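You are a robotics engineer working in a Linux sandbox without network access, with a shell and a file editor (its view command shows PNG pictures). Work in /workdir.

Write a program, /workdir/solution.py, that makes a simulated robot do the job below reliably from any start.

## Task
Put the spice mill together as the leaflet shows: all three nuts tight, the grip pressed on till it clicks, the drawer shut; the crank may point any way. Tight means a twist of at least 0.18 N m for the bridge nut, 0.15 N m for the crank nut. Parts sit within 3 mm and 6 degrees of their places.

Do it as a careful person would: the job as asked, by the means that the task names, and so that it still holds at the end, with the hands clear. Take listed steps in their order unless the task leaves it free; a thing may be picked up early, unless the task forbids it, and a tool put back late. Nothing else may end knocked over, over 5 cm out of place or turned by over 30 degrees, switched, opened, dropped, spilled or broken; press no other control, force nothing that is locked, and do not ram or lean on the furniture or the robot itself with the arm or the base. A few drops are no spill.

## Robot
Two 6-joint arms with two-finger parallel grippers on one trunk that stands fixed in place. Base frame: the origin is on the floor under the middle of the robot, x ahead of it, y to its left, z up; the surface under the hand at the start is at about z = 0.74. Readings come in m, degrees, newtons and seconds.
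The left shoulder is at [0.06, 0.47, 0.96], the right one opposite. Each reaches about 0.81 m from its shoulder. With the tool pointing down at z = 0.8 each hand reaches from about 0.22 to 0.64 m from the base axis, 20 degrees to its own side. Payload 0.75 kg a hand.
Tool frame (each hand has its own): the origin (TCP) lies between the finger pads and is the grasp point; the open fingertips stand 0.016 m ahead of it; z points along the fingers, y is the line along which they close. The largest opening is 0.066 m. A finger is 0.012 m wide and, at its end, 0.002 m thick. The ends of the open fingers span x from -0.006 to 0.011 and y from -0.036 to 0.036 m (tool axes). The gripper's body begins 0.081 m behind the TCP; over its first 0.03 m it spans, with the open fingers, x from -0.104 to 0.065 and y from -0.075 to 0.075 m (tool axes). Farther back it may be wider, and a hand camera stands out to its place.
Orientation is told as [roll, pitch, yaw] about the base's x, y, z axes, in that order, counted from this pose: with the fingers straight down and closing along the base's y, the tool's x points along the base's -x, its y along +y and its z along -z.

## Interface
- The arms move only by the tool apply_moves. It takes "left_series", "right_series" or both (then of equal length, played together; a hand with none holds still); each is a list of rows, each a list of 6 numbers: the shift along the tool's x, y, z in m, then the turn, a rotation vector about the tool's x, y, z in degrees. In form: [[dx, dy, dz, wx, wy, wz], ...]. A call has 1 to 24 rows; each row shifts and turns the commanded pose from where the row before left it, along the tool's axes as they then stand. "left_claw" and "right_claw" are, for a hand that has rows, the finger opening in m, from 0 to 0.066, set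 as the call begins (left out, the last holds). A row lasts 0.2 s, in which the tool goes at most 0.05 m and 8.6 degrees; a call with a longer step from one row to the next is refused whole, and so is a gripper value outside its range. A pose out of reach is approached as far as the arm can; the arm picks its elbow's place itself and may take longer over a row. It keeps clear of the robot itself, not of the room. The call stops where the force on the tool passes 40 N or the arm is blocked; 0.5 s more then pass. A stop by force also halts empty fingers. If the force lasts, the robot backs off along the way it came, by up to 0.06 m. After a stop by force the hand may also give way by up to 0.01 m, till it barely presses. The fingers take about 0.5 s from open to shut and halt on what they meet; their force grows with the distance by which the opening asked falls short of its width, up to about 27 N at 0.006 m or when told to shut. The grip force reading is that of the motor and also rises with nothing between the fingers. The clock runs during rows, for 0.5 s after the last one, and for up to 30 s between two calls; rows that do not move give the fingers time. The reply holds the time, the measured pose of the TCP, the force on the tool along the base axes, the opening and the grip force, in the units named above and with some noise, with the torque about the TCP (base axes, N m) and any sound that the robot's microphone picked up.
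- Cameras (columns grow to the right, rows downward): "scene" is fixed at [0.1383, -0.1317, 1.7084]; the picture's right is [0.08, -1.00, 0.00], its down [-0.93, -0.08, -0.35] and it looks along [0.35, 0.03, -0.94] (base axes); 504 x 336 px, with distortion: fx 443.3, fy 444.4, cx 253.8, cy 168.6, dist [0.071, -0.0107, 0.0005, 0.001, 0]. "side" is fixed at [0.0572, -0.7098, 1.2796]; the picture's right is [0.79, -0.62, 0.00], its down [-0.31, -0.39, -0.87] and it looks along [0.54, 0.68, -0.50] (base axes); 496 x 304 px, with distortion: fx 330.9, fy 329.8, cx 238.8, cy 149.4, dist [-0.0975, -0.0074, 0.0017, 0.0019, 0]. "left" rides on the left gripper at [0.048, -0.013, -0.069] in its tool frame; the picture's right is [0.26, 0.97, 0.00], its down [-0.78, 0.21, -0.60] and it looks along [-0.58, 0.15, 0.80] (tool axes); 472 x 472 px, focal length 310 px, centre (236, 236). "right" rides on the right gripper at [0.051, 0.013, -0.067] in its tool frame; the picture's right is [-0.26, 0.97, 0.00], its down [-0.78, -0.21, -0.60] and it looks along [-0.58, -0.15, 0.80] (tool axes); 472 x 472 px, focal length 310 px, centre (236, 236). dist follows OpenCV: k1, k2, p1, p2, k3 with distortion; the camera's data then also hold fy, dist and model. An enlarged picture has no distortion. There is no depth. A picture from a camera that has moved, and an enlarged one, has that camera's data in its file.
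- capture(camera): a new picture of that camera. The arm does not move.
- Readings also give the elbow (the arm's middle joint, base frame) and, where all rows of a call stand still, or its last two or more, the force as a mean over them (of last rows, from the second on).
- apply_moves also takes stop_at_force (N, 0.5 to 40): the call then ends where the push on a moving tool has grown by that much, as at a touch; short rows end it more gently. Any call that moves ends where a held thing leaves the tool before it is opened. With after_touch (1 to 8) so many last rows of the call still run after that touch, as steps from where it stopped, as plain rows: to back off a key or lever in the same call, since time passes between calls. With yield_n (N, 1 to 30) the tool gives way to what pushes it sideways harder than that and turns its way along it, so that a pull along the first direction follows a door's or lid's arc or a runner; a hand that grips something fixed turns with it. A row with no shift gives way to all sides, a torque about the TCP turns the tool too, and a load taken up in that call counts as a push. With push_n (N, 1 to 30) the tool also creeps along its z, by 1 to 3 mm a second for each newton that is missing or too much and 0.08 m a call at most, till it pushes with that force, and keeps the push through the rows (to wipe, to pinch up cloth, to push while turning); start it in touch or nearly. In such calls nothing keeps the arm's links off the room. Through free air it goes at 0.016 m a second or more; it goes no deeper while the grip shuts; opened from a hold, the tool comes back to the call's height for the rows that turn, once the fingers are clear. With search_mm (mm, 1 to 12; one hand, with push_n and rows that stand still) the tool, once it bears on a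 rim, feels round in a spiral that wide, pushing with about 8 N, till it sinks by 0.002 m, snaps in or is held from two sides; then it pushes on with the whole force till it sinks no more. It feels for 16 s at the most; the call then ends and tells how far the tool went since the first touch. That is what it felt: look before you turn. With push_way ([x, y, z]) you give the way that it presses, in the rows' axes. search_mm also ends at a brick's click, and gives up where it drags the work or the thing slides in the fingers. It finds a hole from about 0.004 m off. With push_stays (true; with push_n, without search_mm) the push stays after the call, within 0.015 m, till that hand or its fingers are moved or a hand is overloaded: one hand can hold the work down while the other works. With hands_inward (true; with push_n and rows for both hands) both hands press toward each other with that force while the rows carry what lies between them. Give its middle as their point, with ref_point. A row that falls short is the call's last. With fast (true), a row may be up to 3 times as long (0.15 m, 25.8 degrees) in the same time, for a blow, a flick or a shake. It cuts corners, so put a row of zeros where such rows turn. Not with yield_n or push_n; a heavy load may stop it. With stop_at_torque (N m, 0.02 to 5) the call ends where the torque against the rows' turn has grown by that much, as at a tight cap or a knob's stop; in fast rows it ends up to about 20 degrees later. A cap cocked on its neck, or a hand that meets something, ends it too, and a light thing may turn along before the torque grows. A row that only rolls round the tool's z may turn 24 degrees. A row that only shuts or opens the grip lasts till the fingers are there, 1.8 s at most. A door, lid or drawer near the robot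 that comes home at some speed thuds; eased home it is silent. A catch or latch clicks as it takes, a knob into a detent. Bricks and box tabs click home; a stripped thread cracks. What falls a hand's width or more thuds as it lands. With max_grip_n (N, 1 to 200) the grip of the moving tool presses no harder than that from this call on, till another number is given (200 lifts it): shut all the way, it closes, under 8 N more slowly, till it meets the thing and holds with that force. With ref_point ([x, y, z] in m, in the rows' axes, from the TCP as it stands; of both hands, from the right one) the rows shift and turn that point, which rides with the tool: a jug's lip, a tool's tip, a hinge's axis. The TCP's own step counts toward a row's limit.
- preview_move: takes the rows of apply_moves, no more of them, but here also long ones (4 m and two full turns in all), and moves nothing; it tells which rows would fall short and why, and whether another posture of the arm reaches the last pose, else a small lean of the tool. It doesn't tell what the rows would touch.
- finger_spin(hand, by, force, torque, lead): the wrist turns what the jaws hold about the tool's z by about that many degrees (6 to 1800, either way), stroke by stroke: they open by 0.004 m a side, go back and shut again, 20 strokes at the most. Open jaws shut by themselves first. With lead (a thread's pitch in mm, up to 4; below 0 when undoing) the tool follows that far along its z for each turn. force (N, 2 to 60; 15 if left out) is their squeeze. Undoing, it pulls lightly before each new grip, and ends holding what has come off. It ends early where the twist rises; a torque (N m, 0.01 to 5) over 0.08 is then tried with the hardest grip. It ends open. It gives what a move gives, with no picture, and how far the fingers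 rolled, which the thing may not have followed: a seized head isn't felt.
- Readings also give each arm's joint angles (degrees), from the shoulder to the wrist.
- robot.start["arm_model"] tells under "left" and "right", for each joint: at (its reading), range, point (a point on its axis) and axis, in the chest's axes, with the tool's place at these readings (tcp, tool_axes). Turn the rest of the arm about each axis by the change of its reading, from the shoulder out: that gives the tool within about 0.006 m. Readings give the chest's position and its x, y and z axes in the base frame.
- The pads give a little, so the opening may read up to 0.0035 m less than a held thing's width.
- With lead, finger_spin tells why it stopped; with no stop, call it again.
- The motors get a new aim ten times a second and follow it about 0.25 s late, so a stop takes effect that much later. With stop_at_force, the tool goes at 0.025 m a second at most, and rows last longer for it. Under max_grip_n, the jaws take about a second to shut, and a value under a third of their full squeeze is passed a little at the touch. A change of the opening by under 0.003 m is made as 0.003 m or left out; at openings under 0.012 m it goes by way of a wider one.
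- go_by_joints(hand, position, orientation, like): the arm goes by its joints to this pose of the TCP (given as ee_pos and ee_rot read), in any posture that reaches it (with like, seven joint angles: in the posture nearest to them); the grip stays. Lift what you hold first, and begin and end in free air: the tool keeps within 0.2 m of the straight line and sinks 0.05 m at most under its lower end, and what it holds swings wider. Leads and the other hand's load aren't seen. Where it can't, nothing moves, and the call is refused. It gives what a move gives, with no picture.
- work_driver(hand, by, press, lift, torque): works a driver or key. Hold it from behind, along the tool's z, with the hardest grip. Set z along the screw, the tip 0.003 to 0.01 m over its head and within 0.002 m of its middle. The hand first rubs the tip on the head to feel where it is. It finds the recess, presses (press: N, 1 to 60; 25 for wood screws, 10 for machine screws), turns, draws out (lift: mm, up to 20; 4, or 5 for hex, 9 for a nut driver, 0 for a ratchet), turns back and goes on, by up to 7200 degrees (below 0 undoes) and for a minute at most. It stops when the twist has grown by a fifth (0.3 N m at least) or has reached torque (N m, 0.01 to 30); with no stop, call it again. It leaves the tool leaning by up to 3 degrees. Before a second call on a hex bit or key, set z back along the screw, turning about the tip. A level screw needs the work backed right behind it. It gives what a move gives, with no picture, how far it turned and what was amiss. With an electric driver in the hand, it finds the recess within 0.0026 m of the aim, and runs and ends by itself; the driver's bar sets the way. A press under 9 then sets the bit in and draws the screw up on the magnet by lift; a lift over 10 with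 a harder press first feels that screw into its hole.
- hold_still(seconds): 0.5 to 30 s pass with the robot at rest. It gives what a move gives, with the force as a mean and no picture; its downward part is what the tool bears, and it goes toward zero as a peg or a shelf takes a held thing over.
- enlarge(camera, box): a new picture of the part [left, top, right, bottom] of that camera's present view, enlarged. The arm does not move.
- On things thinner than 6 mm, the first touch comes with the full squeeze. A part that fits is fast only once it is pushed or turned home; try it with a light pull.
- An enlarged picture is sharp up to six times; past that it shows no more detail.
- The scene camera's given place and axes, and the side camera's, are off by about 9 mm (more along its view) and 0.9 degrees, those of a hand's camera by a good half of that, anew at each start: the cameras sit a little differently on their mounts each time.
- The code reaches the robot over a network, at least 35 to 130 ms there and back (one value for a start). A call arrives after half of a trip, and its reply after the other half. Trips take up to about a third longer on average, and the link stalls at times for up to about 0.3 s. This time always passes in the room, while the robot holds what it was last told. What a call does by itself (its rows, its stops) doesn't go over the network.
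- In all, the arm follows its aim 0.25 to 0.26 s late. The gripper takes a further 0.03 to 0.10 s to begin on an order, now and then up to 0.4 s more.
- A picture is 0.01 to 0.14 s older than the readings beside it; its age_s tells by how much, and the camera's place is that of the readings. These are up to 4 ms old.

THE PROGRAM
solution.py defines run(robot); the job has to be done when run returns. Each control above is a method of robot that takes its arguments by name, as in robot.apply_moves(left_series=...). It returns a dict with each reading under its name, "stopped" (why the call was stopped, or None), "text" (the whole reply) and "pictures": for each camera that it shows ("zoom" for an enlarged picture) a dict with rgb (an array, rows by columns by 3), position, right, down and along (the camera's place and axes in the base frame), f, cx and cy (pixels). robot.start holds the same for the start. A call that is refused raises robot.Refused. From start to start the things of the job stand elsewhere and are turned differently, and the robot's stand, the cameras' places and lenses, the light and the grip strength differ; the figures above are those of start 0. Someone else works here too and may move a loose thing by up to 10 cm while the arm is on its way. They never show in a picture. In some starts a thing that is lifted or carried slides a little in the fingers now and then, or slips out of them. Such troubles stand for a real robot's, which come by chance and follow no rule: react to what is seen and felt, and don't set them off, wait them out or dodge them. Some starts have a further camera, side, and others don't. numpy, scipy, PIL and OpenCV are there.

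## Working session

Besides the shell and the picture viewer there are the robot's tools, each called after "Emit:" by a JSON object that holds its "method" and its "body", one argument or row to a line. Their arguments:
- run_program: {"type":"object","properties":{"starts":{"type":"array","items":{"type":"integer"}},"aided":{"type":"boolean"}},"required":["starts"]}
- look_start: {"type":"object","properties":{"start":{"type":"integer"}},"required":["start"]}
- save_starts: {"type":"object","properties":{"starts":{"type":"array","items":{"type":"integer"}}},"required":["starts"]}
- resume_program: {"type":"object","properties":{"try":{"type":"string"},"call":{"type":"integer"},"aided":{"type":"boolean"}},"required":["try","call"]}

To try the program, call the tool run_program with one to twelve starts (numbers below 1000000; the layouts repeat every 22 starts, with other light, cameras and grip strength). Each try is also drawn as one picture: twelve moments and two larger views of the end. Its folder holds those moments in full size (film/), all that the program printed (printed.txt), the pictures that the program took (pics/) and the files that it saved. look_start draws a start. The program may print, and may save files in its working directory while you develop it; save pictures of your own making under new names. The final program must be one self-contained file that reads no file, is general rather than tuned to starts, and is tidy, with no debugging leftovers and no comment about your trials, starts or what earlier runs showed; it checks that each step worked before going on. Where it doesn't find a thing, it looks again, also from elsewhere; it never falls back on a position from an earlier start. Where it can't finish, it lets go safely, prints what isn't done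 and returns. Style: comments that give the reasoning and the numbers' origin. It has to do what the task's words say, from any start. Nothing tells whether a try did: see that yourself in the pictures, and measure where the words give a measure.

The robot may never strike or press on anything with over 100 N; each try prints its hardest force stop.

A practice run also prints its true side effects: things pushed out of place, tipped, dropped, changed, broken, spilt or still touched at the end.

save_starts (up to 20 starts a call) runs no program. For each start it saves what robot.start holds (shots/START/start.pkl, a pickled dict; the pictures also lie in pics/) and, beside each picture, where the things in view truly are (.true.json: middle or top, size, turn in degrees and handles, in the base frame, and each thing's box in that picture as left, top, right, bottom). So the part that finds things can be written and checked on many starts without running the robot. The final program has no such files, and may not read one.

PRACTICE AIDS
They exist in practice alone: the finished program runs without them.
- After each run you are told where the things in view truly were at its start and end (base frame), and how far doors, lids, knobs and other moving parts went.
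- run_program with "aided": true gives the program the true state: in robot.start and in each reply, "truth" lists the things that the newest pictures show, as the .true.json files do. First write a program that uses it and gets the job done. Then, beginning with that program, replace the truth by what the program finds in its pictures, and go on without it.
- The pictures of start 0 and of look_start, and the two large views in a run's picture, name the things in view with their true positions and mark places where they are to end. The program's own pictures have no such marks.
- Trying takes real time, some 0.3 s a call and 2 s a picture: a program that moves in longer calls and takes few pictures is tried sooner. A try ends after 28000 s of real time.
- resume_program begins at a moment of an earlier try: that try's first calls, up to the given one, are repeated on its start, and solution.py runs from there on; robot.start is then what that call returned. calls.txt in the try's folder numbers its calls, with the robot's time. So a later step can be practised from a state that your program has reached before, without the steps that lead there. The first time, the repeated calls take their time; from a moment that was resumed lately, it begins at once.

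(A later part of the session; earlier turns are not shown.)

```bash
cd /workdir && cat src/75_clear.py
```

```text
# ---------------------------------------------------------------------------------------------------------------
# Parts that are in the way, have fallen over, or lie where no hand can take them
# ---------------------------------------------------------------------------------------------------------------

SHOVE = 54          # the longest push between two looks: a pushed part soon veers off


def pushed(thing, start, direction, radius):
    """The poses of a part, each 2 mm, as a round peg goes against it in a straight line.

    The part slides and turns as the table's friction, spread evenly under it, lets it; the peg slips along it
    where it would have to push more than 25 degrees off the edge's normal.
    """
    hull = cv2.convexHull(np.float32(apply(thing.pose, thing.shape.points)[:, :2]))[:, 0]
    edge = level(np.vstack([np.linspace(a, b, int(norm(b - a)) + 2)[1:] for a, b in zip(hull, np.roll(hull, 1, 0))]), 0)
    spread, M = 0.5 * ((edge - edge.mean(0)) ** 2).sum(1).mean(), np.eye(4)
    for step in count():
        peg, points = start + 2 * step * direction, apply(M, edge)
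        contact, middle = points[norm(points - peg, axis=1).argmin()], points.mean(0)
        if norm(contact - peg) < radius:
            lever = np.cross((0, 0, 1), contact - middle)
            give, normal = np.eye(3) + np.outer(lever, lever) / spread, (contact - peg) / norm(contact - peg)
            angle = np.clip(wrap(heading(np.linalg.solve(give, direction)) - heading(normal)), -25, 25)
            force = apply(turn(2, angle), normal)
            force *= (radius - norm(contact - peg)) / max(normal @ give @ force, 0.5)
            M = shift(*middle + force) @ turn(2, np.degrees(lever @ force / spread)) @ shift(*-middle) @ M
        yield M @ thing.pose


class Porter(Handler):
    def within_reach(self, kind, M, room, limit=np.inf):
        return any(effort(hold) < limit for hold in self.takes(kind, M, room, rough_grasps(kind)))

    def leave_on_table(self, thing, takes):
        """One of some holds, and a hold that leaves the part on a free patch, as near to its first rest as can be."""
        kind, room = thing.kind, self.room(thing)
        for more, arms in product((0, 25, 40, 55, 70, 90), (self.arms, [takes[0].arm])):
            pitch = abs(RESTS[kind][0][0] - more)
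            sides = {(pitch, 0), (-pitch, 0), (0, pitch), (0, -pitch)} if len(spins(kind)) < 3 else [(pitch, 0)]
            legs = [(take, hold_on_table(take.arm, take.grasp, kind, M, room, 0.75 if more else 0.3))
                    for tilts in sides for M in self.free_places(thing, tilts, *arms, spots=4) for take in takes]
            best = min(legs, key=lambda leg: effort(*leg), default=None)
            if best and effort(*best) < np.inf:
                return best

    def put_aside(self, thing):
        """Moves a part to a free patch; tells whether there was a way to."""
        def awkward(take):
            # A hand tilts by some 55 degrees; a grasp farther than that from the part's top can't set it upright.
            return effort(take) + max(125 - slant(take.grasp.pose), 0) / 10 * (RESTS[thing.kind][0][0] == 0)

        if not thing.sure:
            self.inspect(thing)
        takes = feasible(self.takes(thing.kind, thing.pose, self.room(thing), rough_grasps(thing.kind)))
        leg = takes and self.leave_on_table(thing, sorted(takes, key=awkward)[:5])
        if leg:
            self.carry(thing, *leg)
        return bool(leg)

    def carry(self, thing, take, leave):
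        print('CARRY', thing.kind, take.arm.side, round(take.cost, 1), round(leave.cost, 1), to_vector(take.grasp.pose), to_vector(leave.pose))
        self.pick(thing, take)
        self.set_down(leave)

    def put_down(self, arm):
        """Empties a hand."""
        leg = self.leave_on_table(arm.held[0], [Hold(0, arm, arm.grasp, None)])
        if leg is None:
            raise Trouble(f'there is no place to put the {arm.held[0].kind} down')
        self.set_down(leg[1])

    def pushes(self, thing, arms):
        """The straight pushes that one of the arms can give a part: length, hold, direction, the part's poses.

        The peg is the shut fingertips, or the cone of the held spindle, which reaches behind the mill and farther out.
        """
        held = arms[0].held
        if held:
            radius, tool = 13 if thing.middle[2] > 9 else 7, inv(held[1])
            styles = [shift(z=16) @ turn(1, -a) @ turn(2, -heading(tool[:2, 2])) @ tool for a in (0, 12, 24, 36)]
        else:
            radius, styles = 5, [lean((0, 0, 7), 0, tilt) @ shift(z=-16) for tilt in (10, 25, 40, 50, 57)]
        room, part = self.room(thing, *held[:1] if held else ()), Room([thing])
        middle = thing.middle * (1, 1, 0)
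        least = min(room.distance(apply(thing.pose, thing.shape.points)) - 6, 1)    # it may slide along what it touches
        # A part veers off by up to 25 degrees, and must not go over the table's edge.
        for angle in range(-60, 61, 15) if self.ahead(middle) < 70 else range(0, 360, 15):
            along, across = turn(2, angle)[:3, :2].T
            half = abs((apply(thing.pose, thing.shape.points) - middle) @ across).max()
            for aside in np.array([0, -1, 1]) * half * (0.75 if half > 25 else 0.4):
                start = middle + aside * across
                while part.distance(start[None] + (0, 0, 8)) < radius + 9:
                    start = start - 2 * along
                hold = self.hold_for_pushing(start, along * SHOVE, styles, room, arms, part)
                if hold.cost < np.inf:
                    poses = list(islice(pushed(thing, start, along, radius), 100))
                    for length in (24, 38, SHOVE, 80, 110, 140, 170, 198):
                        end = self.hold_for_pushing(start + along * length, 0 * along, styles, room, arms, Room([]))
                        if (end.cost == np.inf or self.ahead(middle + along * length) < min(self.ahead(middle), 60)
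                                or any(room.distance(apply(M, thing.shape.points)) < least
                                       for M in poses[length // 2:max(length // 2 - 16, 8):-4])):
                            break
                        yield length, hold, along, poses

    def plan_push(self, thing, goal_room, arms):
        """The shortest push after which a hand can take a part, or else one that brings it nearer and into the open."""
        def remoteness(M):
            p = apply(M, thing.shape.middle)
            return min(abs(norm((p - arm.shoulder)[:2]) - 450) for arm in self.arms) - goal_room.distance(p[None], 60)

        def trouble(push):
            # What is drawn toward the shoulder stays within reach, wherever it veers.
            length, hold, along, _ = push
            outward = thing.middle - hold.arm.shoulder
            return length + 25 * hold.cost + max(norm(outward[:2]) - 560, 0) * along @ outward / norm(outward) / 2

        pushes = sorted(self.pushes(thing, arms), key=trouble)
        for length, hold, along, poses in pushes:
            if any(effort(take) < 2.5 for take in self.takes(thing.kind, poses[length // 2], goal_room, grasps_for(thing.kind))):
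                break
        else:
            gains = [remoteness(thing.pose) - remoteness(poses[length // 2]) - length / 8 for length, _, _, poses in pushes]
            if max(gains, default=0) <= 0:
                return None
            length, hold, along, poses = pushes[np.argmax(gains)]
        return hold, along * min(length, SHOVE), poses[min(length, SHOVE) // 2]

    def hold_for_pushing(self, start, way, styles, room, arms, part):
        def room_for(arm, P):
            if arm.held is None:
                return True
            spine = apply(P @ arm.held[1], [(0, 0, z) for z in (-11, 0, 20, 35, 50, 65)])
            return all(room.distance(spine + move) > 8 and room.distance(spine[1:2] + move) > 16
                       for move in (0 * way, way / 2, way, (0, 0, 25), (0, 0, 50)))

        holds = [Hold(np.inf, None, None, None)]
        for arm in arms if room.distance(np.array([start + way * k + (0, 0, 8) for k in (0, 0.5, 1)])) > 7 else ():
            opening = arm.width if arm.held else 0
            tools = [shift(*start) @ turn(2, heading(start - arm.shoulder) + aside) @ style
                     for style in styles for aside in (0, -12, 12, -25, 25, -40, 40, -65, 65, -90, 90)]
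            options = [(P, [P, shift(*way) @ P, shift(*way / 2) @ P, shift(z=35) @ P]) for P in tools
                       if arm.margin(P) > 0 and room_for(arm, P) and part.clearance(P, opening) > 2.5]
            holds.append(easiest(arm, None, room, opening, options))
        return min(holds, key=lambda hold: hold.cost)

    def nudge(self, thing, goal_room, arms):
        """Pushes a part toward a place where a hand can take it; tells whether there was a way to."""
        push = self.plan_push(thing, goal_room, arms)
        if push:
            self.shove(thing, *push)
        return bool(push)

    def shove(self, thing, hold, way, expected):
        arm, before = hold.arm, thing.middle
        print('SHOVE', thing.kind, arm.side, round(hold.cost, 1), to_vector(hold.pose), way, to_vector(expected))
        self.travel(arm, shift(z=45) @ hold.pose, self.room().widest([shift(z=28) @ hold.pose], 0))
        arm.line(shift(z=35) @ hold.pose, 6)
        P = shift(*apply(self.see_lying(arm, thing, 4), thing.shape.middle) - before) @ hold.pose
        if not arm.held:
            arm.jaws(0)
        self.lower(arm, P, feel=0, step=6)
        # Where the shoulder has to rise on the way, its friction is taken up first, or the peg would drag.
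        for _ in range(6 if (arm.joints_for(shift(*way) @ P) - arm.joints)[1] < -0.3 else 0):
            if (arm.pose - P)[2, 3] < 2:
                arm.line(shift(z=3.5) @ arm.pose, 3)
        for share in np.linspace(0, 1, int(norm(way) / 5) + 1)[1:]:
            arm.line(shift(*way * share) @ P, 2.5)
            print('    shove', gap(shift(*way * share) @ P, arm.pose), arm.force)
            if norm(gap(shift(*way * share) @ P, arm.pose)[:2]) > 8:
                break
        arm.line(shift(*-6 * way / norm(way)) @ arm.pose, 3)
        self.lift(arm, 35)
        thing.pose, self.begun = expected, True
        self.inspect(thing)

    def free(self, thing):
        """Does one thing that makes a part easier to take: moves it, moves a neighbour, or pushes it."""
        neighbours = [t for t in self.movable() if t is not thing and norm(t.middle - thing.middle) < 160]
        if not (self.put_aside(thing)
                or any(self.within_reach(thing.kind, thing.pose, self.room(thing, t)) and self.put_aside(t)
                       for t in neighbours)
                or self.nudge(thing, self.room(thing), self.arms)):
            raise Trouble(f'no hand can get at the {thing.kind}', thing)

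    def make_room(self, thing, leave):
        """Moves what lies where a part could change hands; tells whether there was any such thing."""
        others, bare = [t for t in self.movable() if t is not thing], copy(self)
        bare.things = [t for t in self.things if t not in others]
        cost, legs = bare.plan(thing, leave)
        if cost == np.inf or len(legs) == 1 or not self.within_reach(thing.kind, thing.pose, self.room(thing)):
            return False
        place = apply(legs[0][1].pose, thing.shape.middle) * (1, 1, 0)
        self.reserved = [Thing('patch', shift(*place))]
        others.sort(key=lambda t: norm(t.middle - place))
        return any(self.put_aside(t) for t in others if norm(t.middle - place) < 90 + t.shape.radius)

    def movable(self):
        """The parts that may be put elsewhere for the time being."""
        return [t for t in self.things if t.loose and t.kind not in ('block', 'spindle')]

    def stranded(self, limit=3.5):
        """The parts that no hand could take with less effort than limit, once the mill is built up."""
        room = Room([t for t in self.things if not t.loose or t.kind == 'block'] + [Thing('assembly', np.eye(4))])
        # After many setbacks it is better to get on; a part is tried for again when its turn comes.
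        return [t for t in self.movable() if self.setbacks < 7 and not self.within_reach(t.kind, t.pose, room, limit)]

    def bring_near(self, arms):
        """Moves or pushes the stranded parts, as far as there is a way to."""
        for thing in self.stranded():
            for _ in range(7):
                if not thing.sure:
                    self.inspect(thing)
                room = self.room(thing, *self.loose('spindle')) + Room([Thing('assembly', np.eye(4))])
                if not ((arms[0].held is None and self.put_aside(thing)) or self.nudge(thing, room, arms)):
                    break
                if thing not in self.stranded():
                    break

    def fetch(self, kind, leave):
        """Gets a part into a hand that can bring it to the mill; gives the hold for that."""
        for arm in self.arms:
            if arm.held:
                thing, old = arm.held[0], arm.hold
                # After a failure the same grasp gets one more try; more for the spindle, which can't stand on the table.
                if thing.kind == kind and old.failures < (4 if kind == 'spindle' else 1):
                    hold = leave(arm, arm.grasp, self.room(thing))
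                    old.failures += 1
                    if hold.cost < np.inf:
                        return hold
                self.put_down(arm)
        for _ in range(8):
            self.reserved = []
            plans = [(*self.plan(thing, leave), thing) for thing in self.loose(kind)]
            cost, legs, thing = min(plans, key=lambda plan: plan[0])
            if cost == np.inf:
                if not self.make_room(thing, leave):
                    self.free(thing)
                continue
            print('PLAN', thing.kind, *[f'{a.arm.side} {a.cost:.1f} {b.cost:.1f} {a.grasp.pose[:3, 3]} {180 - slant(a.grasp.pose):.0f} {to_vector(b.pose)}' for a, b in legs])
            take, hold = legs[-1]
            if len(legs) > 1:
                self.carry(thing, *legs[0])
                take.pose = shift(*(thing.pose - legs[0][1].pose)[:2, 3]) @ take.pose
            if thing.sure:
                self.pick(thing, take)
                return hold
        raise Trouble(f'no way was found to bring the {kind} to the mill')
```

```bash
cd /workdir && cat src/70_handle.py
```

```text
# ---------------------------------------------------------------------------------------------------------------
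# Choosing grasps, picking a part up and setting it down
# ---------------------------------------------------------------------------------------------------------------

APPROACH = 55       # the hand comes in along its fingers from this far, where its camera sees all of a part


class Hold:
    """An arm and a grasp that can take or leave a part at a pose, and how awkward that is."""

    def __init__(self, cost, arm, grasp, M, stroke=0):
        self.cost, self.arm, self.grasp, self.pose, self.stroke = cost, arm, grasp, M, stroke
        self.failures = 0


def effort(*holds):
    """How awkward some holds with one grasp are together."""
    return holds[0].grasp.cost + sum(hold.cost for hold in holds)


def feasible(holds):
    return sorted((hold for hold in holds if hold.cost < np.inf), key=effort)


def spins(kind):
    """The turns about a part's own axis that leave it as it is."""
    return range(0, 360, {'drawer': 360, 'crank': 360, 'bridge': 180, 'cap': 60}.get(kind, 10))


def easiest(arm, grasp, room, opening, options):
    """The least awkward of some options (the part's pose, the tool's path), by joint margins and clearance."""
    rated = []
    for M, path in options:
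        q = arm.joints_for(path[0])
        if (q > LOWEST).all() and (q < HIGHEST).all():
            margin = min(arm.margin(P) for P in path)
            if margin > -2:
                slope = abs(path[0][2, 1])
                cost = max(0, 1 - margin / 12, arm.strain(path[0])) + (abs(q[3]) + abs(q[5])) / 300 + 2 * slope
                rated.append((cost, M, path))
    best = Hold(np.inf, arm, grasp, None)
    for cost, M, path in sorted(rated, key=lambda r: r[0]):
        crowding = 0
        for P in path:
            if cost + crowding < best.cost:
                clear = room.clearance(P, opening)
                crowding = max(crowding, 2 * max(0, 1 - clear / 12) ** 2 if clear > 2.5 else np.inf)
        if cost + crowding < best.cost:
            best = Hold(cost + crowding, arm, grasp, M)
    return best


def hold_on_table(arm, grasp, kind, M, room, roll=0.3):
    """The jaws close about level: roll is the sine of their greatest slope."""
    options = []
    for spin in spins(kind):
        P = M @ turn(2, spin) @ grasp.pose
        if abs(P[2, 1]) < roll and P[2, 2] < -0.3:
            path = [P, P @ shift(z=-18), P @ shift(z=-APPROACH), shift(z=25) @ P @ shift(z=-30)]
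            options.append((M @ turn(2, spin), path))
    return easiest(arm, grasp, room, grasp.opening, options)


def off_the_table(kind, grasp):
    """Whether a grasp keeps the hand off the table, with the part in its first rest."""
    poses = [resting(kind, *RESTS[kind][0]) @ turn(2, spin) @ grasp.pose for spin in spins(kind)]
    return any(abs(P[2, 1]) < 0.3 and Room([]).clearance(P, grasp.opening) > 2.5 for P in poses)


def hold_on_mill(goals, way_out, arm, grasp, room):
    """The part comes to one of its goals against way_out, a shift; the hand leaves along its fingers."""
    options = [(goal, [goal @ grasp.pose, goal @ grasp.pose @ shift(z=-25),
                       *(shift(*np.multiply(way_out, k)) @ goal @ grasp.pose for k in (0.25, 0.5, 1))]) for goal in goals]
    return easiest(arm, grasp, room, min(grasp.width + 8, OPEN), options)


# A nut on its thread is held this much nearer the fingertips than it is carried, which keeps them 6 mm off its seat.
SHALLOW = shift(z=-4.5)


def hold_for_turning(seat, arm, grasp, room):
    """The longest stroke about a nut's axis, up to 144 degrees; the pose is the nut's where the stroke begins."""
    def free(angle):
        path = [seat @ turn(2, angle) @ shift(z=height) @ grasp.pose @ SHALLOW for height in (0, 10, 22)]
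        return all(arm.margin(P) > 0 for P in path) and all(room.clearance(P, grasp.opening) > 3.5 for P in path)

    angles = heading(seat[:3, 3] - arm.shoulder) + np.arange(-120, 121, 6)
    angles = np.array([a for a in angles if free(a)])
    run = max(np.split(angles, np.flatnonzero(np.diff(angles) > 7) + 1), key=len)
    stroke = min(6 * (len(run) - 1), 144)
    if stroke < 36:
        return Hold(np.inf, arm, grasp, None)
    begin, end = (seat @ turn(2, run.mean() + k * stroke / 2) for k in (1, -1))
    return Hold(200 / stroke - 1 + max(arm.strain(M @ grasp.pose) for M in (begin, end)), arm, grasp, begin, stroke)


class Handler(Cell):
    def takes(self, kind, M, room, grasps):
        return (hold_on_table(arm, grasp, kind, M, room) for grasp in grasps for arm in self.arms)

    def plan(self, thing, leave):
        """The legs (a hold to take, a hold to leave) that bring a part to the mill: one, or two by way of the table.

        leave(arm, grasp, room) gives the hold at the mill.  The legs come with their cost.
        """
        room, kind = self.room(thing), thing.kind
        takes = list(self.takes(kind, thing.pose, room, grasps_for(kind)))
        leaves = [leave(take.arm, take.grasp, room) for take in takes]
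        direct = min(zip(takes, leaves), key=lambda leg: effort(*leg))
        best, takes, leaves = [direct], feasible(takes)[:4], feasible(leaves)
        if not leaves:
            raise Trouble(f'no hand can bring the {kind} to its place')
        leaves = [hold for hold in leaves if off_the_table(kind, hold.grasp)][:5]
        # A second leg takes a minute and is one more chance to slip, so it has to be clearly easier.
        limit = effort(*direct) - (9 if kind == 'spindle' else 2)
        takes = takes or feasible(self.takes(kind, thing.pose, room, rough_grasps(kind)))[:6]
        if takes and leaves and limit > effort(takes[0]) + effort(leaves[0]):
            for M in self.free_places(thing, RESTS[kind][0], takes[0].arm, leaves[0].arm):
                first = min(((h, hold_on_table(h.arm, h.grasp, kind, M, room)) for h in takes),
                            key=lambda leg: effort(*leg))
                if effort(*first) + effort(leaves[0]) < limit:
                    second = min(((hold_on_table(h.arm, h.grasp, kind, M, room), h) for h in leaves),
                                 key=lambda leg: effort(*leg))
                    if effort(*first) + effort(*second) < limit:
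                        best, limit = [first, second], effort(*first) + effort(*second) - 0.3
        return sum(effort(*leg) + 2 for leg in best), best

    def lane(self):
        """What the drawer and the hand that brings it pass through."""
        return [Thing('lane', np.eye(4))] if any(t.kind == 'drawer' and t.loose for t in self.things) else []

    def ahead(self, point):
        """How far a point is from the table's near edge, or from the stand's plate where that hangs over it."""
        return min(point[0] - MAT[0], apply(inv(self.stand.pose), point)[0] - PLATE_EDGE)

    def free_places(self, thing, tilts, *arms, spots=8):
        """Poses of a tilted part on free patches of the mat; first those that are roomy and that the arms reach well."""
        room, rest = self.room(thing, self.stand), resting(thing.kind, *tilts)
        room += Room(self.reserved + (self.lane() if thing.kind != 'drawer' else []))
        rated = []
        for p in (np.array([x, y, 5.0]) for x in range(-290, 60, 25) for y in range(-325, 326, 25)):
            spare = room.distance(p[None], 99) - min(thing.shape.radius, 45)
            ahead = self.ahead(p) - thing.shape.radius
            # A hand works best 450 mm from its shoulder; beyond 650 it has to tilt, and at 720 its reach ends.
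            reach = np.array([norm((p - arm.shoulder)[:2]) for arm in arms])
            if spare > 12 and ahead > 20 and reach.max() < 700:
                strain = abs(reach - 450).max() + 3 * max(reach.max() - 650, 0)
                rated.append((strain + 3 * max(45 - spare, 0) + max(110 - ahead, 0), *p[:2]))
        poses = [shift(x, y) @ turn(2, a) @ rest for _, x, y in sorted(rated)[:spots]
                 for a in range(0, period(thing.kind, rest), 20)]
        return [M for M in poses if room.distance(apply(M, thing.shape.points)) > 12]

    def see_lying(self, arm, thing, spread):
        """Looks at a part on the table.  Gives its pose by this arm's reckoning, here and now."""
        view = arm.look(thing.middle, 2.2 * thing.shape.radius + 4 * spread)
        sigma = (spread, spread, 1.5, 0.5, 0.5, spread if period(thing.kind, thing.pose) > 1 else 0.1)
        found = locate(view, thing.shape, thing.pose, sigma, others=self.scenery(thing))
        if found.count < 20:        # out of this camera's sight
            return thing.pose
        # A part that is found at the same place time and again may only lie a little unlike its rests.
        if found.score < (0.33 if self.setbacks < 5 else 0.15):
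            raise Trouble(f'the {thing.kind} is not where it was', thing)
        thing.slide_to(found.pose)
        return found.pose

    def see_held(self, arm):
        """Measures how the part sits in the fingers; gives the fit's score."""
        thing, held = arm.held
        view = arm.look(apply(arm.pose @ held, thing.shape.middle), 2.3 * thing.shape.radius)
        pads, others = arm.pose @ shift(z=PAD), self.scenery(thing)
        # Between the pads it can slide, and turn about the line along which they close, far more than otherwise.
        found = locate(view, thing.shape, arm.pose @ held, (2, 0.7, 2, 2, 5, 2), pads, others)
        guesses = [pads @ turn(1, a) @ inv(pads) @ arm.pose @ held for a in range(-36, 37, 4)]
        wider = locate(view, thing.shape, arm.pose @ held, (5, 1, 5, 2, 25, 2), pads, others, guesses, keep=3)
        found = wider if wider.score > found.score + 0.06 else found
        if found.score > 0.25:
            arm.held = thing, inv(arm.pose) @ found.pose
        return found.score

    def pick(self, thing, hold):
        arm, grasp = hold.arm, hold.grasp
        thing.pose = hold.pose
        way_in = [thing.pose @ grasp.pose @ shift(z=-back) for back in (APPROACH, 35, 15)]
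        self.travel(arm, shift(z=12) @ way_in[0], self.room(thing).widest(way_in, grasp.opening))
        arm.line(way_in[0])
        arm.line(self.see_lying(arm, thing, 6) @ grasp.pose @ shift(z=-28), 8, stop_at_force=GENTLY)
        M = self.see_lying(arm, thing, 1.5)
        P = M @ grasp.pose
        arm.settle(P @ shift(z=-22), 1.2, 3, 5)
        arm.line(P @ shift(z=-9), 3, grasp.opening, stop_at_force=GENTLY)
        arm.settle(P, 0.8, 1, 2)
        print('before', gap(P, arm.pose))
        if norm(gap(P, arm.pose)[:3]) > 5:
            raise Trouble(f'the hand did not get to the {thing.kind}', thing)
        arm.jaws(0, max_grip_n=200)
        print('width', arm.width, gap(P, arm.pose))
        if not max(grasp.width - 4.5, 0.5 * grasp.width) < arm.width < grasp.width + 3:
            raise Trouble(f'the fingers missed the {thing.kind}', thing)
        arm.held, arm.hold, self.begun = (thing, inv(arm.pose) @ M), hold, True
        if Room([self.stand]).distance(apply(shift(z=35) @ M, thing.shape.points)) < 10:
            arm.line(arm.pose @ shift(z=-45), 5)        # out from under the stand's plate
        self.lift(arm, 30 if norm(M[:2, 3]) > 60 else WAYS[thing.kind].rise)       # off the table, or off the spindle
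        self.see_held(arm)

    def lift(self, arm, height):
        """Goes straight up.  The shoulder's friction first swallows some 15 mm, so it goes in stages and steers."""
        start = arm.pose
        for _ in range(int(height / 10) + 7):
            left = height - (arm.pose - start)[2, 3]
            if left < 4:
                break
            arm.line(shift(z=height - left + min(left, 14)) @ start, 4)

    def lower(self, arm, P, free=0.0, step=4.0, feel=4.0, axis=None):
        """Lowers the hand to a pose, or till it bears on something.  Gives the height left.

        It steers down to the height free above the pose.  Where a rim holds it up, it feels round in
        spirals up to feel wide, also turning a little about an upright axis.
        """
        lag, width = 0.0, 2.5
        while True:
            start = arm.pose
            way = gap(start, P)
            left, stuck = -way[2], arm.bearing or lag > 30      # in free air it lags by 25 mm at most
            if left < 1.2 or (stuck and (left < 3 or width > feel)):
                return left
            if stuck:
                a = np.arange(1, 25) * np.pi / 4
                r = width * np.minimum(a / 12, np.minimum(1, (a[-1] - a) / 2))
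                about = start if axis is None else axis
                about, twist = shift(*about[:3, 3]), r * np.sin(a / 3) * (0 if axis is None else 0.5)
                arm.follow([arm.leant(shift(x + way[0], y + way[1]) @ about @ turn(2, t) @ inv(about) @ start)
                            for x, y, t in zip(r * np.cos(a), r * np.sin(a), twist)], stop_at_force=18)
                sunk = (start - arm.pose)[2, 3]
                lag, width = 0 if arm.reply['stopped'] else lag - sunk, 2.5 if sunk > 3 else width + 1.5
                print('    wiggle', gap(P, arm.pose), round(lag, 1), arm.force)
                continue
            # Steering a hand that doesn't sink would only wind the arm up.
            if lag > 0:
                arm.nod(depth := 3)
            else:
                way *= left > free
                way[2] = -(depth := min(step, left + 0.5))
                arm.line(arm.leant(moved(start, way)), step / 2.5)
            sunk = (start - arm.pose)[2, 3]
            lag = 0 if sunk > 0.35 * depth else lag + depth - sunk
            print('    sink', gap(P, arm.pose), round(lag, 1), arm.force)

    def let_go(self, arm, opening):
        thing, held = arm.held
        arm.ease()
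        thing.pose, arm.held = arm.pose @ held, None
        arm.jaws(opening)
        self.withdraw(arm)

    def withdraw(self, arm):
        """Takes open fingers off a part: back along themselves, or upward where the other hand is in that way."""
        other = Room([t for t in self.things if t.kind == 'hand'])
        ways = [shift(z=12) @ arm.pose @ shift(z=-45),
                *(shift(*apply(turn(2, a), (18, 0, 40))) @ arm.pose for a in range(0, 360, 45))]
        arm.line(max(ways, key=lambda P: min(other.clearance(P, arm.width), 20)), 6)

    def set_down(self, hold):
        """Leaves the held part on the table.  One that can't be left in its first rest falls into some rest."""
        arm = hold.arm
        thing = arm.held[0]
        self.travel(arm, shift(z=40) @ hold.pose @ inv(arm.held[1]))
        arm.line(shift(z=18) @ hold.pose @ inv(arm.held[1]), 6)
        seen = self.see_held(arm) > 0.5
        self.lower(arm, hold.pose @ inv(arm.held[1]), feel=0)
        self.let_go(arm, hold.grasp.opening)
        thing.pose = shift(*(thing.pose - hold.pose)[:2, 3]) @ hold.pose
        thing.sure = seen and abs(slant(hold.pose) - RESTS[thing.kind][0][0]) < 1
```

```bash
cd /workdir && cat src/40_plan.py && cat src/50_survey.py
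```

```text
# ---------------------------------------------------------------------------------------------------------------
# Room: what the hand must keep clear of, and the grasps
# ---------------------------------------------------------------------------------------------------------------

def post(r, z0, z1, x=0, y=0):
    return x - r, x + r, y - r, y + r, z0, z1, r


# Boxes (x0, x1, y0, y1, z0, z1, radius of the upright edges) that enclose each thing.
SOLIDS = {
    'mill': [(-84, 56, -66, 66, 0, PORCH, 6), (-42, 42, -46, 46, 0, TOP, 0), (-48, 48, -60, 60, 58, TOP, 6),
             *(post(r, TOP, z, y=y) for y in (-STUD_Y, STUD_Y) for r, z in ((3, STUD_TIP), (6, TOP + 4)))],
    'block': [(-35, 35, -35, 35, 0, 18, 6)],
    'drawer': [(-36, 34, -29, 29, 0, 32, 0), (-55, -36, -9, 9, 8, 26, 3)],
    'spindle': [post(13, 0, 10), post(5, -11, 106)],
    'ring': [post(21, 0, 26)],
    'hopper': [post(34, 17, 34), post(29, 0, 17)],
    'bridge': [(-60, 60, -12, 12, 0, 14, 11)],
    'nut': [post(13, 0, 16)],
    'crank': [post(11, 0, 11.5), (0, 79, -7, 7, 0, 9.5, 6), post(3.5, 0, 25, x=PIN)],
    'cap': [post(13, 0, 18)],
    'grip': [post(13.5, 9, 33), post(10, 0, 9)],
    'leaflet': [(-3, 100, -213, 213, 0, 312, 0)],
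    'patch': [post(60, 0, 10)],
    'lane': [(-143, -84, -34, 34, 0, 40, 5)],
    'assembly': [post(34, TOP, 108), (-13, 13, -61, 61, 108, 138, 11), post(13, 108, 174)],
    'hand': [(-14, 11, -23, 23, -2, 16, 3), (-24, 17, -39, 39, -35, -2, 10), (-32, 32, -42, 42, -81, -35, 10),
             (-24, 24, -76, 76, -107, -80, 0), (24, 66, -24, 24, -92, -66, 0), (-36, 36, -34, 34, -240, -107, 10),
             (-110, -34, -34, 34, -152, -103, 0)],      # one that stays at the mill, in its tool's frame
    'stand': [(-300, 203, -700, 700, 780, 836, 0)],       # the plate that carries the arms, in the base frame
}


def grid(x0, x1, y0, y1, z0, z1, step):
    """Points on the faces of a box."""
    axes = [np.linspace(a, b, int((b - a) / step) + 2) for a, b in ((x0, x1), (y0, y1), (z0, z1))]
    points = np.stack(np.meshgrid(*axes), -1).reshape(-1, 3)
    return points[((points == (x0, y0, z0)) | (points == (x1, y1, z1))).any(1)]


def finger_points():
    """Points on the finger at +y when shut; its sections are (z, x0, x1, y0, y1)."""
    sections = np.array([(-81, -25, 25, 5, 26), (-55, -32, 32, 5, 27), (-35, -23, 16, 4, 25), (16, -5, 6, 0, 2)])
    rows = [[np.interp(z, sections[:, 0], column) for column in sections.T[1:]] + [z, z]
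            for z in np.linspace(-81, 16, 17)]
    return np.unique(np.vstack([grid(*row, 7) for row in rows]), axis=0)


FINGER_POINTS = finger_points()
# The fingers' rail, the hand's camera, the wrist, and the large camera mount.
HAND_POINTS = np.vstack([grid(-24, 24, -76, 76, -107, -80, 10), grid(25, 66, -24, 24, -92, -66, 10),
                         grid(-34, 34, -28, 28, -215, -107, 14), grid(-110, -34, -34, 34, -152, -103, 14)])


LOOSE = ('drawer', 'block', 'hopper', 'bridge', 'crank', 'ring', 'nut', 'nut', 'cap', 'grip', 'spindle')


class Thing:
    def __init__(self, kind, M):
        self.kind, self.pose, self.shape, self.loose = kind, M, SHAPES.get(kind), kind in LOOSE
        self.sure = True        # that it is there, and of the side on which it lies

    @property
    def middle(self):
        return apply(self.pose, self.shape.middle)

    def slide_to(self, M):
        """Takes place and heading from a fit, whose height and tilt only hold the camera's errors."""
        middle = shift(*self.shape.middle)
        self.pose = moved(self.pose @ middle, gap(self.pose @ middle, M @ middle) * (1, 1, 0, 0, 0, 1)) @ inv(middle)


class Room:
    """The table and some things on it."""

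    def __init__(self, things):
        self.boxes = []
        for thing in things:
            for *bounds, r in SOLIDS[thing.kind]:
                low, high = np.array(bounds[::2], float), np.array(bounds[1::2], float)
                self.boxes.append((inv(thing.pose @ shift(*(low + high) / 2)), (high - low) / 2 - (r, r, 0), r))

    def __add__(self, other):
        both = Room([])
        both.boxes = self.boxes + other.boxes
        return both

    def distance(self, points, limit=30.0):
        """The least distance from some points to the things, up to a limit."""
        middle = (points.min(0) + points.max(0)) / 2
        radius = norm(points - middle, axis=1).max()
        for frame, half, r in self.boxes:
            if norm(np.maximum(abs(apply(frame, middle)) - half, 0)) - r - radius < limit:
                d = abs(apply(frame, points)) - half
                flat = np.hypot(*np.maximum(d[:, :2], 0).T) + np.minimum(d[:, :2].max(1), 0) - r
                both = np.hypot(np.maximum(flat, 0), np.maximum(d[:, 2], 0)) + np.minimum(np.maximum(flat, d[:, 2]), 0)
                limit = min(limit, both.min())
        return limit

    def clearance(self, P, opening):
        """How near the hand comes to anything.  Only the fingertips are let near the table."""
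        finger = FINGER_POINTS + (0, opening / 2, 0)
        fingers, hand = apply(P, np.vstack([finger, finger * (1, -1, 1)])), apply(P, HAND_POINTS)
        return min(self.distance(fingers), self.distance(hand) - 2, hand[:, 2].min() - 2, 8 * fingers[:, 2].min())

    def widest(self, poses, least):
        """The widest opening that leaves the hand room at some poses; the wider it is, the more its camera sees."""
        return next((w for w in range(OPEN, least, -5) if all(self.clearance(P, w) > 8 for P in poses)), least)


class Grasp:
    """The tool's pose on a part, the part's width there, the opening to come with, and how little it is liked."""

    def __init__(self, M, width, opening, cost):
        self.pose, self.width, self.opening, self.cost = M, width, opening, cost


PAD = 9         # how far ahead of the TCP the fingers bear on a part: they taper, and meet it near their tips
TILTS = (10, 20, 30, 38, 45, 52)


def pinch(point, azimuth, tilt, width, cost=0.0, spare=16, back=0.0):
    M = lean(point, azimuth, tilt) @ shift(z=-PAD - back)
    return Grasp(M, width, min(width + spare, OPEN), cost + abs(tilt - 25) / 30)


def grasps_for(kind):
    """The grasps by which a part can be fitted."""
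    if kind == 'drawer':
        return [pinch((-18, 0, 18), azimuth, tilt, 58) for azimuth in (0, 180) for tilt in TILTS]
    if kind == 'spindle':
        # Should it have fallen over, it is taken near its cone, where it lies highest, and with the very fingertips.
        return ([pinch((0, 0, z), 0, tilt, 10, (z - 50) / 30, 24) for z in (50, 66, 80) for tilt in TILTS]
                + [pinch((0, 0, z), 0, tilt, 10, 1.5, 24, 2.5) for z in (38, 50) for tilt in (45, 52, 60, 68)])
    if kind == 'ring':
        return [pinch((0, 0, 21), 0, tilt, 42, spare=14) for tilt in TILTS]
    if kind == 'hopper':
        # Wider than the jaws open, it is taken by its wall, which flares by 14 degrees near the rim.
        return [Grasp(shift(0, side * 31.6, 29) @ turn(0, -side * 14) @ lean((0, 0, 0), 0, tilt) @ shift(z=-PAD - 1),
                      3, 22, tilt / 30) for side in (1, -1) for tilt in (0, *TILTS)]
    if kind == 'bridge':
        # Held by one end, it turns in the fingers before a touch can be felt.
        return [pinch((x, 0, 12), 0, tilt, 24, (x / 18) ** 2) for x in (0, -8, -14, -22, -30, -40) for tilt in TILTS]
    if kind in ('nut', 'cap'):
        return [pinch((0, 0, 11), 0, tilt, 26) for tilt in TILTS]
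    if kind == 'crank':
        # Taken by its arm, it turns in the fingers as soon as the hub touches anything.
        return [pinch((x, 0, 10.5), azimuth, tilt, 14 if x else 22, 1.5 if x else 0)
                for x, azimuth in ((0, 0), (0, 180), (20, 0), (26, 180)) for tilt in TILTS]
    # The grip lies on its side, so the fingers come at it from any angle to its axis.
    return [pinch((0, 0, 22.5), 0, tilt, 27, abs(abs(tilt) - 55) / 60 - abs(tilt - 25) / 30 + 0.5 * (tilt < 0))
            for tilt in (-100, -85, -70, -55, -45, -35, -26, 40, 50, 60, 70, 80, 90, 100, 110, 120, 127)]


# Lines along which the jaws can close on a part that is only to be moved: a point, its axes (y is the line),
# the width, how little it is liked, and how far the fingers may tilt from the part's z axis.
ACROSS, ALONG, UPRIGHT = np.eye(4), turn(2, 90), turn(0, 90)
PINCHES = {
    'drawer': [((-18, 0, 16), ACROSS, 58, 0.3, 180), ((12, 0, 16), ACROSS, 58, 0.5, 180),
               ((-49, 0, 17), ACROSS, 17, 1.5, 180), ((-10, 0, 16), UPRIGHT, 31, 1, 180),
               *(((0, y, 24), ACROSS, 4, 1, 45) for y in (-27, 27)), ((32, 0, 24), ALONG, 4, 1.2, 30)],
    'spindle': [((0, 0, z), ACROSS, 10, 0.3, 150) for z in (32, 55, 78)],
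    'ring': [((0, 0, 13), ACROSS, 42, 0.3, 180)],
    'hopper': [((0, 0, 8), ACROSS, 52, 0.5, -70)],          # by its foot, and then only from beside or below
    'bridge': [((x, 0, 7), axes, width, 0.3 + abs(x) / 45, 180)
               for x in (0, -25, -48, 25) for axes, width in ((ACROSS, 24), (UPRIGHT, 14))],
    'nut': [((0, 0, 10.5), ACROSS, 26, 0.3, 180)],
    'cap': [((0, 0, 10.5), turn(2, a), 26, 0.3, 180) for a in (0, 30)],
    'crank': [*(((x, 0, 5), ACROSS, 14, 0.3 + abs(x - 30) / 40, 180) for x in (22, 40, 56)),
              ((35, 0, 5), UPRIGHT, 10, 0.5, 180), *(((0, 0, 6), turn(2, a), 22, 1.2, 70) for a in (0, 25, -25))],
    # The grip's head is nearly a ball; taken askew, it turns between the closing jaws.
    'grip': [((0, 0, 22), ACROSS, 27, 0.3, 180), ((0, 0, 10), ACROSS, 20, 1.5, 180), ((0, 0, 17), UPRIGHT, 33, 1.5, 0),
             *(((0, 0, 21), turn(0, a), 29, 0.3 + a / 35, 180) for a in (20, 40))],
}


def rough_grasps(kind):
    """The grasps by which a part can be moved, however it lies.  Some are shallow, to stay off the table."""
    grasps = grasps_for(kind)
    for point, axes, width, cost, limit in PINCHES[kind]:
        for tilt in range(-180, 180, 12):
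            for azimuth, back in ((0, 0), (180, 0), (0, 4.5), (180, 4.5)):
                if abs(tilt) <= limit or 0 < -limit <= abs(tilt):
                    M = shift(*point) @ axes @ lean((0, 0, 0), azimuth, tilt) @ shift(z=-PAD - back)
                    grasps.append(Grasp(M, width, min(width + 12, OPEN), cost + back / 9))
    return grasps
# ---------------------------------------------------------------------------------------------------------------
# Searching a whole picture: colour proposes places, the edge fit confirms them
# ---------------------------------------------------------------------------------------------------------------

TABLE_Z, PLATE_EDGE = 740, 200      # in the base frame: the table's top, and how far the stand's plate reaches
# The mill is screwed to the table.  In its frame the mat (x0, x1, y0, y1) ends at a wooden rim in front and on
# the right; beyond the other two bounds there are only things that have nothing to do with the job.
MAT = -288, 260, -457, 470

# Tints as log(red / green), log(blue / green) and log(brightness), each less the mat's, and their spreads.
# Taken against the mat they hardly depend on the light or the camera.
WOOD, BLACK = ((0.39, -0.28, -0.1), (0.12, 0.14, 0.6)), ((0.13, 0.12, -0.65), (0.09, 0.09, 0.4))
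STEEL = (0.08, 0.08, -0.4), (0.09, 0.09, 0.8)
TINTS = {'mill': ((0.41, -0.12, -0.5), (0.12, 0.1, 0.5)), 'block': WOOD, 'drawer': WOOD, 'grip': WOOD,
         'hopper': ((0.7, -0.63, -0.9), (0.22, 0.35, 0.7)), 'crank': ((1.0, 0.02, -0.3), (0.3, 0.18, 0.7)),
         'nut': ((0.3, -0.75, 0), (0.17, 0.3, 0.8)), 'ring': STEEL, 'spindle': STEEL, 'bridge': BLACK, 'cap': BLACK}
# After how many degrees an upright thing looks the same again, and in what steps its heading is tried.
TURNS = {'mill': (360, 12), 'block': (90, 10), 'drawer': (360, 10), 'bridge': (180, 6), 'crank': (360, 8),
         'grip': (1, 20), 'cap': (60, 20), 'hopper': (1, 15), 'ring': (1, 20), 'nut': (1, 20), 'spindle': (1, 5)}
# The turns (about y, x and z) in which a thing can lie: the faces of its convex hull that are under its weight.
# The first is how it is best taken from.  On its side, the star-shaped cap may have rolled to any angle.
RESTS = {'mill': [(0, 0)], 'block': [(0, 0)], 'spindle': [(95.4, 0)], 'grip': [(75.2, 0), (0, 0)],
         'drawer': [(0, 0), (180, 0), (90, 0), (0, 90), (0, -90)], 'bridge': [(0, 0), (0, 90)],
         'crank': [(0, 0), (170, 0), (0, 90), (0, -90)], 'ring': [(0, 0), (90, 0), (180, 0)],
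         'hopper': [(0, 0), (78.4, 0), (180, 0)], 'nut': [(0, 0), (44, 0), (90, 0), (180, 0)],
         'cap': [(0, 0), (180, 0), *product((90, 38), [0], (0, 15, 30, 45))]}
LEAFLET_LEAN = turn(1, 30)


def resting(kind, pitch, roll, spin=0):
    """A thing so tilted on the table, its middle over the origin."""
    shape, M = SHAPES[kind], turn(1, pitch) @ turn(0, roll) @ turn(2, spin)
    return shift(*-apply(M, shape.middle)[:2], -apply(M, shape.points)[:, 2].min()) @ M


def period(kind, M):
    """After how many degrees about the vertical a thing at a pose looks the same again."""
    return TURNS[kind][0] if abs(M[2, 2]) > 0.9 else 360


def mosaic(robot, corners):
    """One sharp picture without distortion of the scene within some corners (base frame), joined from enlargements."""
    lens = robot.start['pictures']['scene']
    p = apply(inv(camera_pose(lens)), corners)
    p = p[:, :2] / p[:, 2:]
    r2, (k1, k2) = (p ** 2).sum(1, keepdims=True), lens.get('dist', (0, 0))[:2]
    u = p * (1 + k1 * r2 + k2 * r2 ** 2) * lens['f'] + (lens['cx'], lens['cy'])
    wanted = cv2.convexHull(u.astype(np.float32))
    size = np.array(lens['rgb'].shape[1::-1])
    tile = size // 4                    # four times enlarged, a pixel is about 0.7 mm
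    last = np.clip(u.max(0) - tile, 0, size - tile)
    first = np.clip(u.min(0), 0, last)
    counts = np.ceil((last - first) / (tile - 8)).astype(int) + 1
    tiles = []
    for x in np.linspace(first[0], last[0], counts[0]).astype(int):
        for y in np.linspace(first[1], last[1], counts[1]).astype(int):
            if cv2.intersectConvexConvex(wanted, np.float32(oblong(x, x + tile[0], y, y + tile[1])))[0] > 0:
                box = [int(v) for v in (x, y, x + tile[0], y + tile[1])]
                tiles.append(robot.enlarge(camera='scene', box=box)['pictures']['zoom'])
    f = tiles[0]['f']
    spans = np.array([[(np.array(corner) - (t['cx'], t['cy'])) * f / t['f']
                       for corner in ((0, 0), t['rgb'].shape[1::-1])] for t in tiles])
    origin = spans[:, 0].min(0)
    size = tuple(int(v) for v in spans[:, 1].max(0) - origin)
    total, weight = 0, 1e-6
    for t, span in zip(tiles, spans):
        k = f / t['f']
        to_whole = np.c_[np.eye(2) * k, span[0] - origin + (k - 1) / 2]
        inside = np.pad(np.ones(np.subtract(t['rgb'].shape[:2], 2), np.uint8), 1)
        share = cv2.warpAffine(cv2.distanceTransform(inside, cv2.DIST_C, 3), to_whole, size)[..., None]
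        total = total + share * cv2.warpAffine(t['rgb'], to_whole, size, flags=cv2.INTER_CUBIC)
        weight = weight + share
    return dict(tiles[0], rgb=(total / weight).astype(np.uint8), cx=-origin[0], cy=-origin[1])


class Tints:
    """A view's colours as tints against the mat, at half its size."""

    def __init__(self, view, stand, area=MAT):
        self.view = view
        log = np.log(view.image[::2, ::2] + 4)
        tint = np.stack([log[..., 0] - log[..., 1], log[..., 2] - log[..., 1], log.mean(2)], -1)
        pixels = np.stack(np.indices(tint.shape[:2])[::-1], -1)
        x, y, _ = np.moveaxis(self.ground(pixels, 0), -1, 0)
        # Left out are the rim, which has the colour of several parts, and the stand's plate, which is as dark as
        # others and hangs over the table from 40 to 96 mm up.
        self.open = np.all([apply(inv(stand), self.ground(pixels, z))[..., 0] > PLATE_EDGE + beyond
                            for z, beyond in ((0, -18), (40, 6), (96, 6))], 0) & (x > area[0]) & (y > area[2])
        self.inside = self.open & (x < area[1]) & (y < area[3]) & (tint[..., 2] > 2.2)
        green = self.inside & (tint[..., 0] + tint[..., 1] < -0.1)
        self.tint = tint - (np.median(tint[green], 0) if green.any() else 0)
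        self.mat = np.exp(-0.5 * ((self.tint[..., :2] / 0.07) ** 2).sum(2))

    def ground(self, u, z):
        """Where the rays through some pixels meet the height z."""
        view = self.view
        rays = np.concatenate([(2 * u - view.centre) / view.f, np.ones_like(u[..., :1])], -1) @ view.camera[:3, :3].T
        return view.camera[:3, 3] + rays * (z - view.camera[2, 3]) / np.minimum(rays[..., 2:], -1e-3)

    def likeness(self, kind):
        middle, spread = TINTS[kind]
        return np.exp(-0.5 * (((self.tint - middle) / spread) ** 2).sum(2)) * (1 - self.mat)

    def covered(self, things):
        mask = np.zeros(self.mat.shape, np.uint8)
        for shape, M in things:
            for triangle in np.int32(self.view.pixels(apply(M, shape.points)).clip(-9999, 9999) / 2)[shape.triangles]:
                cv2.fillConvexPoly(mask, triangle, 1)
        return mask > 0

    def free(self, others):
        return self.open & ~self.covered([*others, *self.view.blockers])

    def belief(self, kind, found, others):
        """Rates a fit from 0 to 1: by its edges, the colour within them, and a change of colour outside."""
        likeness, free = self.likeness(kind), self.free(others)
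        whole = self.covered([(SHAPES[kind], found.pose)])
        around = (cv2.dilate(whole.view(np.uint8), np.ones((9, 9))) > 0) & ~whole & free
        if (whole & free).sum() < 0.45 * whole.sum() or not around.any():
            return 0.0
        inside, outside = likeness[whole & free].mean(), likeness[around].mean()
        return found.score * float(np.clip((inside - outside) / (0.12 if TINTS[kind] is STEEL else 0.25), 0, 1))

    def blobs(self, kind, others):
        """Pixels where the colour suggests a thing of a kind, the likeliest first."""
        scale = self.view.f / 2 / norm(self.ground(self.view.size / 4, 0) - self.view.camera[:3, 3])
        blur = np.clip(0.35 * min(SHAPES[kind].radius, 20 if kind == 'spindle' else 999) * scale, 2, 30)
        likeness = (self.likeness(kind) * self.free(others)).astype(np.float32)
        blobs = (cv2.GaussianBlur(likeness, (0, 0), blur) - cv2.GaussianBlur(likeness, (0, 0), 2.5 * blur)) * self.inside
        while blobs.max() > 0.02:
            u = cv2.minMaxLoc(blobs)[3]
            cv2.circle(blobs, u, int(3 * blur), 0, -1)
            yield np.array(u, float)

    def search(self, kind, others, sigma, rests=1, blanks=()):
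        """The likeliest thing of a kind on the table, in one of its first rests and not at a blank; and the belief."""
        shape, view, best = SHAPES[kind], self.view, (0.0, None)
        for rest in (resting(kind, *tilts) for tilts in RESTS[kind][:rests]):
            height, headings = apply(rest, shape.middle)[2], range(0, period(kind, rest), TURNS[kind][1])
            for u in islice(self.blobs(kind, others), 4 + 30 // len(headings)):
                x, y, _ = self.ground(u, height)
                reach = 8 + (0.8 if kind == 'spindle' else 0.3) * shape.radius
                slid = [view.slide(shape, shift(x, y) @ turn(2, a) @ rest, reach, others) for a in headings]
                belief = 0
                for match, M in sorted(slid, key=lambda s: -s[0])[:2]:
                    at = apply(M, shape.middle)
                    if match > 0.1 and all(norm((at - blank)[:2]) > 12 for blank in blanks):
                        # Sliding goes across the view; back along the ray, the thing is on the table again.
                        thing = Thing(kind, shift(*(self.ground(view.pixels(at) / 2, height) - at)) @ M)
                        found = fit([(view, shape, np.eye(4))], thing.pose, thing.pose, sigma, shift(*thing.middle), others)
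                        thing.slide_to(found.pose)
                        belief = max(belief, self.belief(kind, found, others))
                        best = max(best, (belief, thing), key=lambda b: b[0])
                if belief > 0.7:
                    break
        return best

    def leaflet(self):
        """The leaflet stands behind the mill and faces it; it is matched by its outline alone."""
        view, shape = self.view, SHAPES['leaflet']
        slid = [view.slide(shape, shift(160, y) @ turn(2, a) @ LEAFLET_LEAN, 80, step=4)
                for a in range(-30, 31, 2) for y in (-100, 0, 100)]
        fits = []
        for _, M in sorted(slid, key=lambda s: -s[0])[:4]:
            M = shift(*self.ground(view.pixels(M[:3, 3]) / 2, 0) - M[:3, 3]) @ M
            fits.append(fit([(view, shape, np.eye(4))], M, M, (30, 30, 3, 0.5, 1, 5), pose(None, M[:3, 3]),
                            reaches=(24, 16, 10, 6, 4, 3, 2)))
        return max(fits, key=lambda f: f.score)
```

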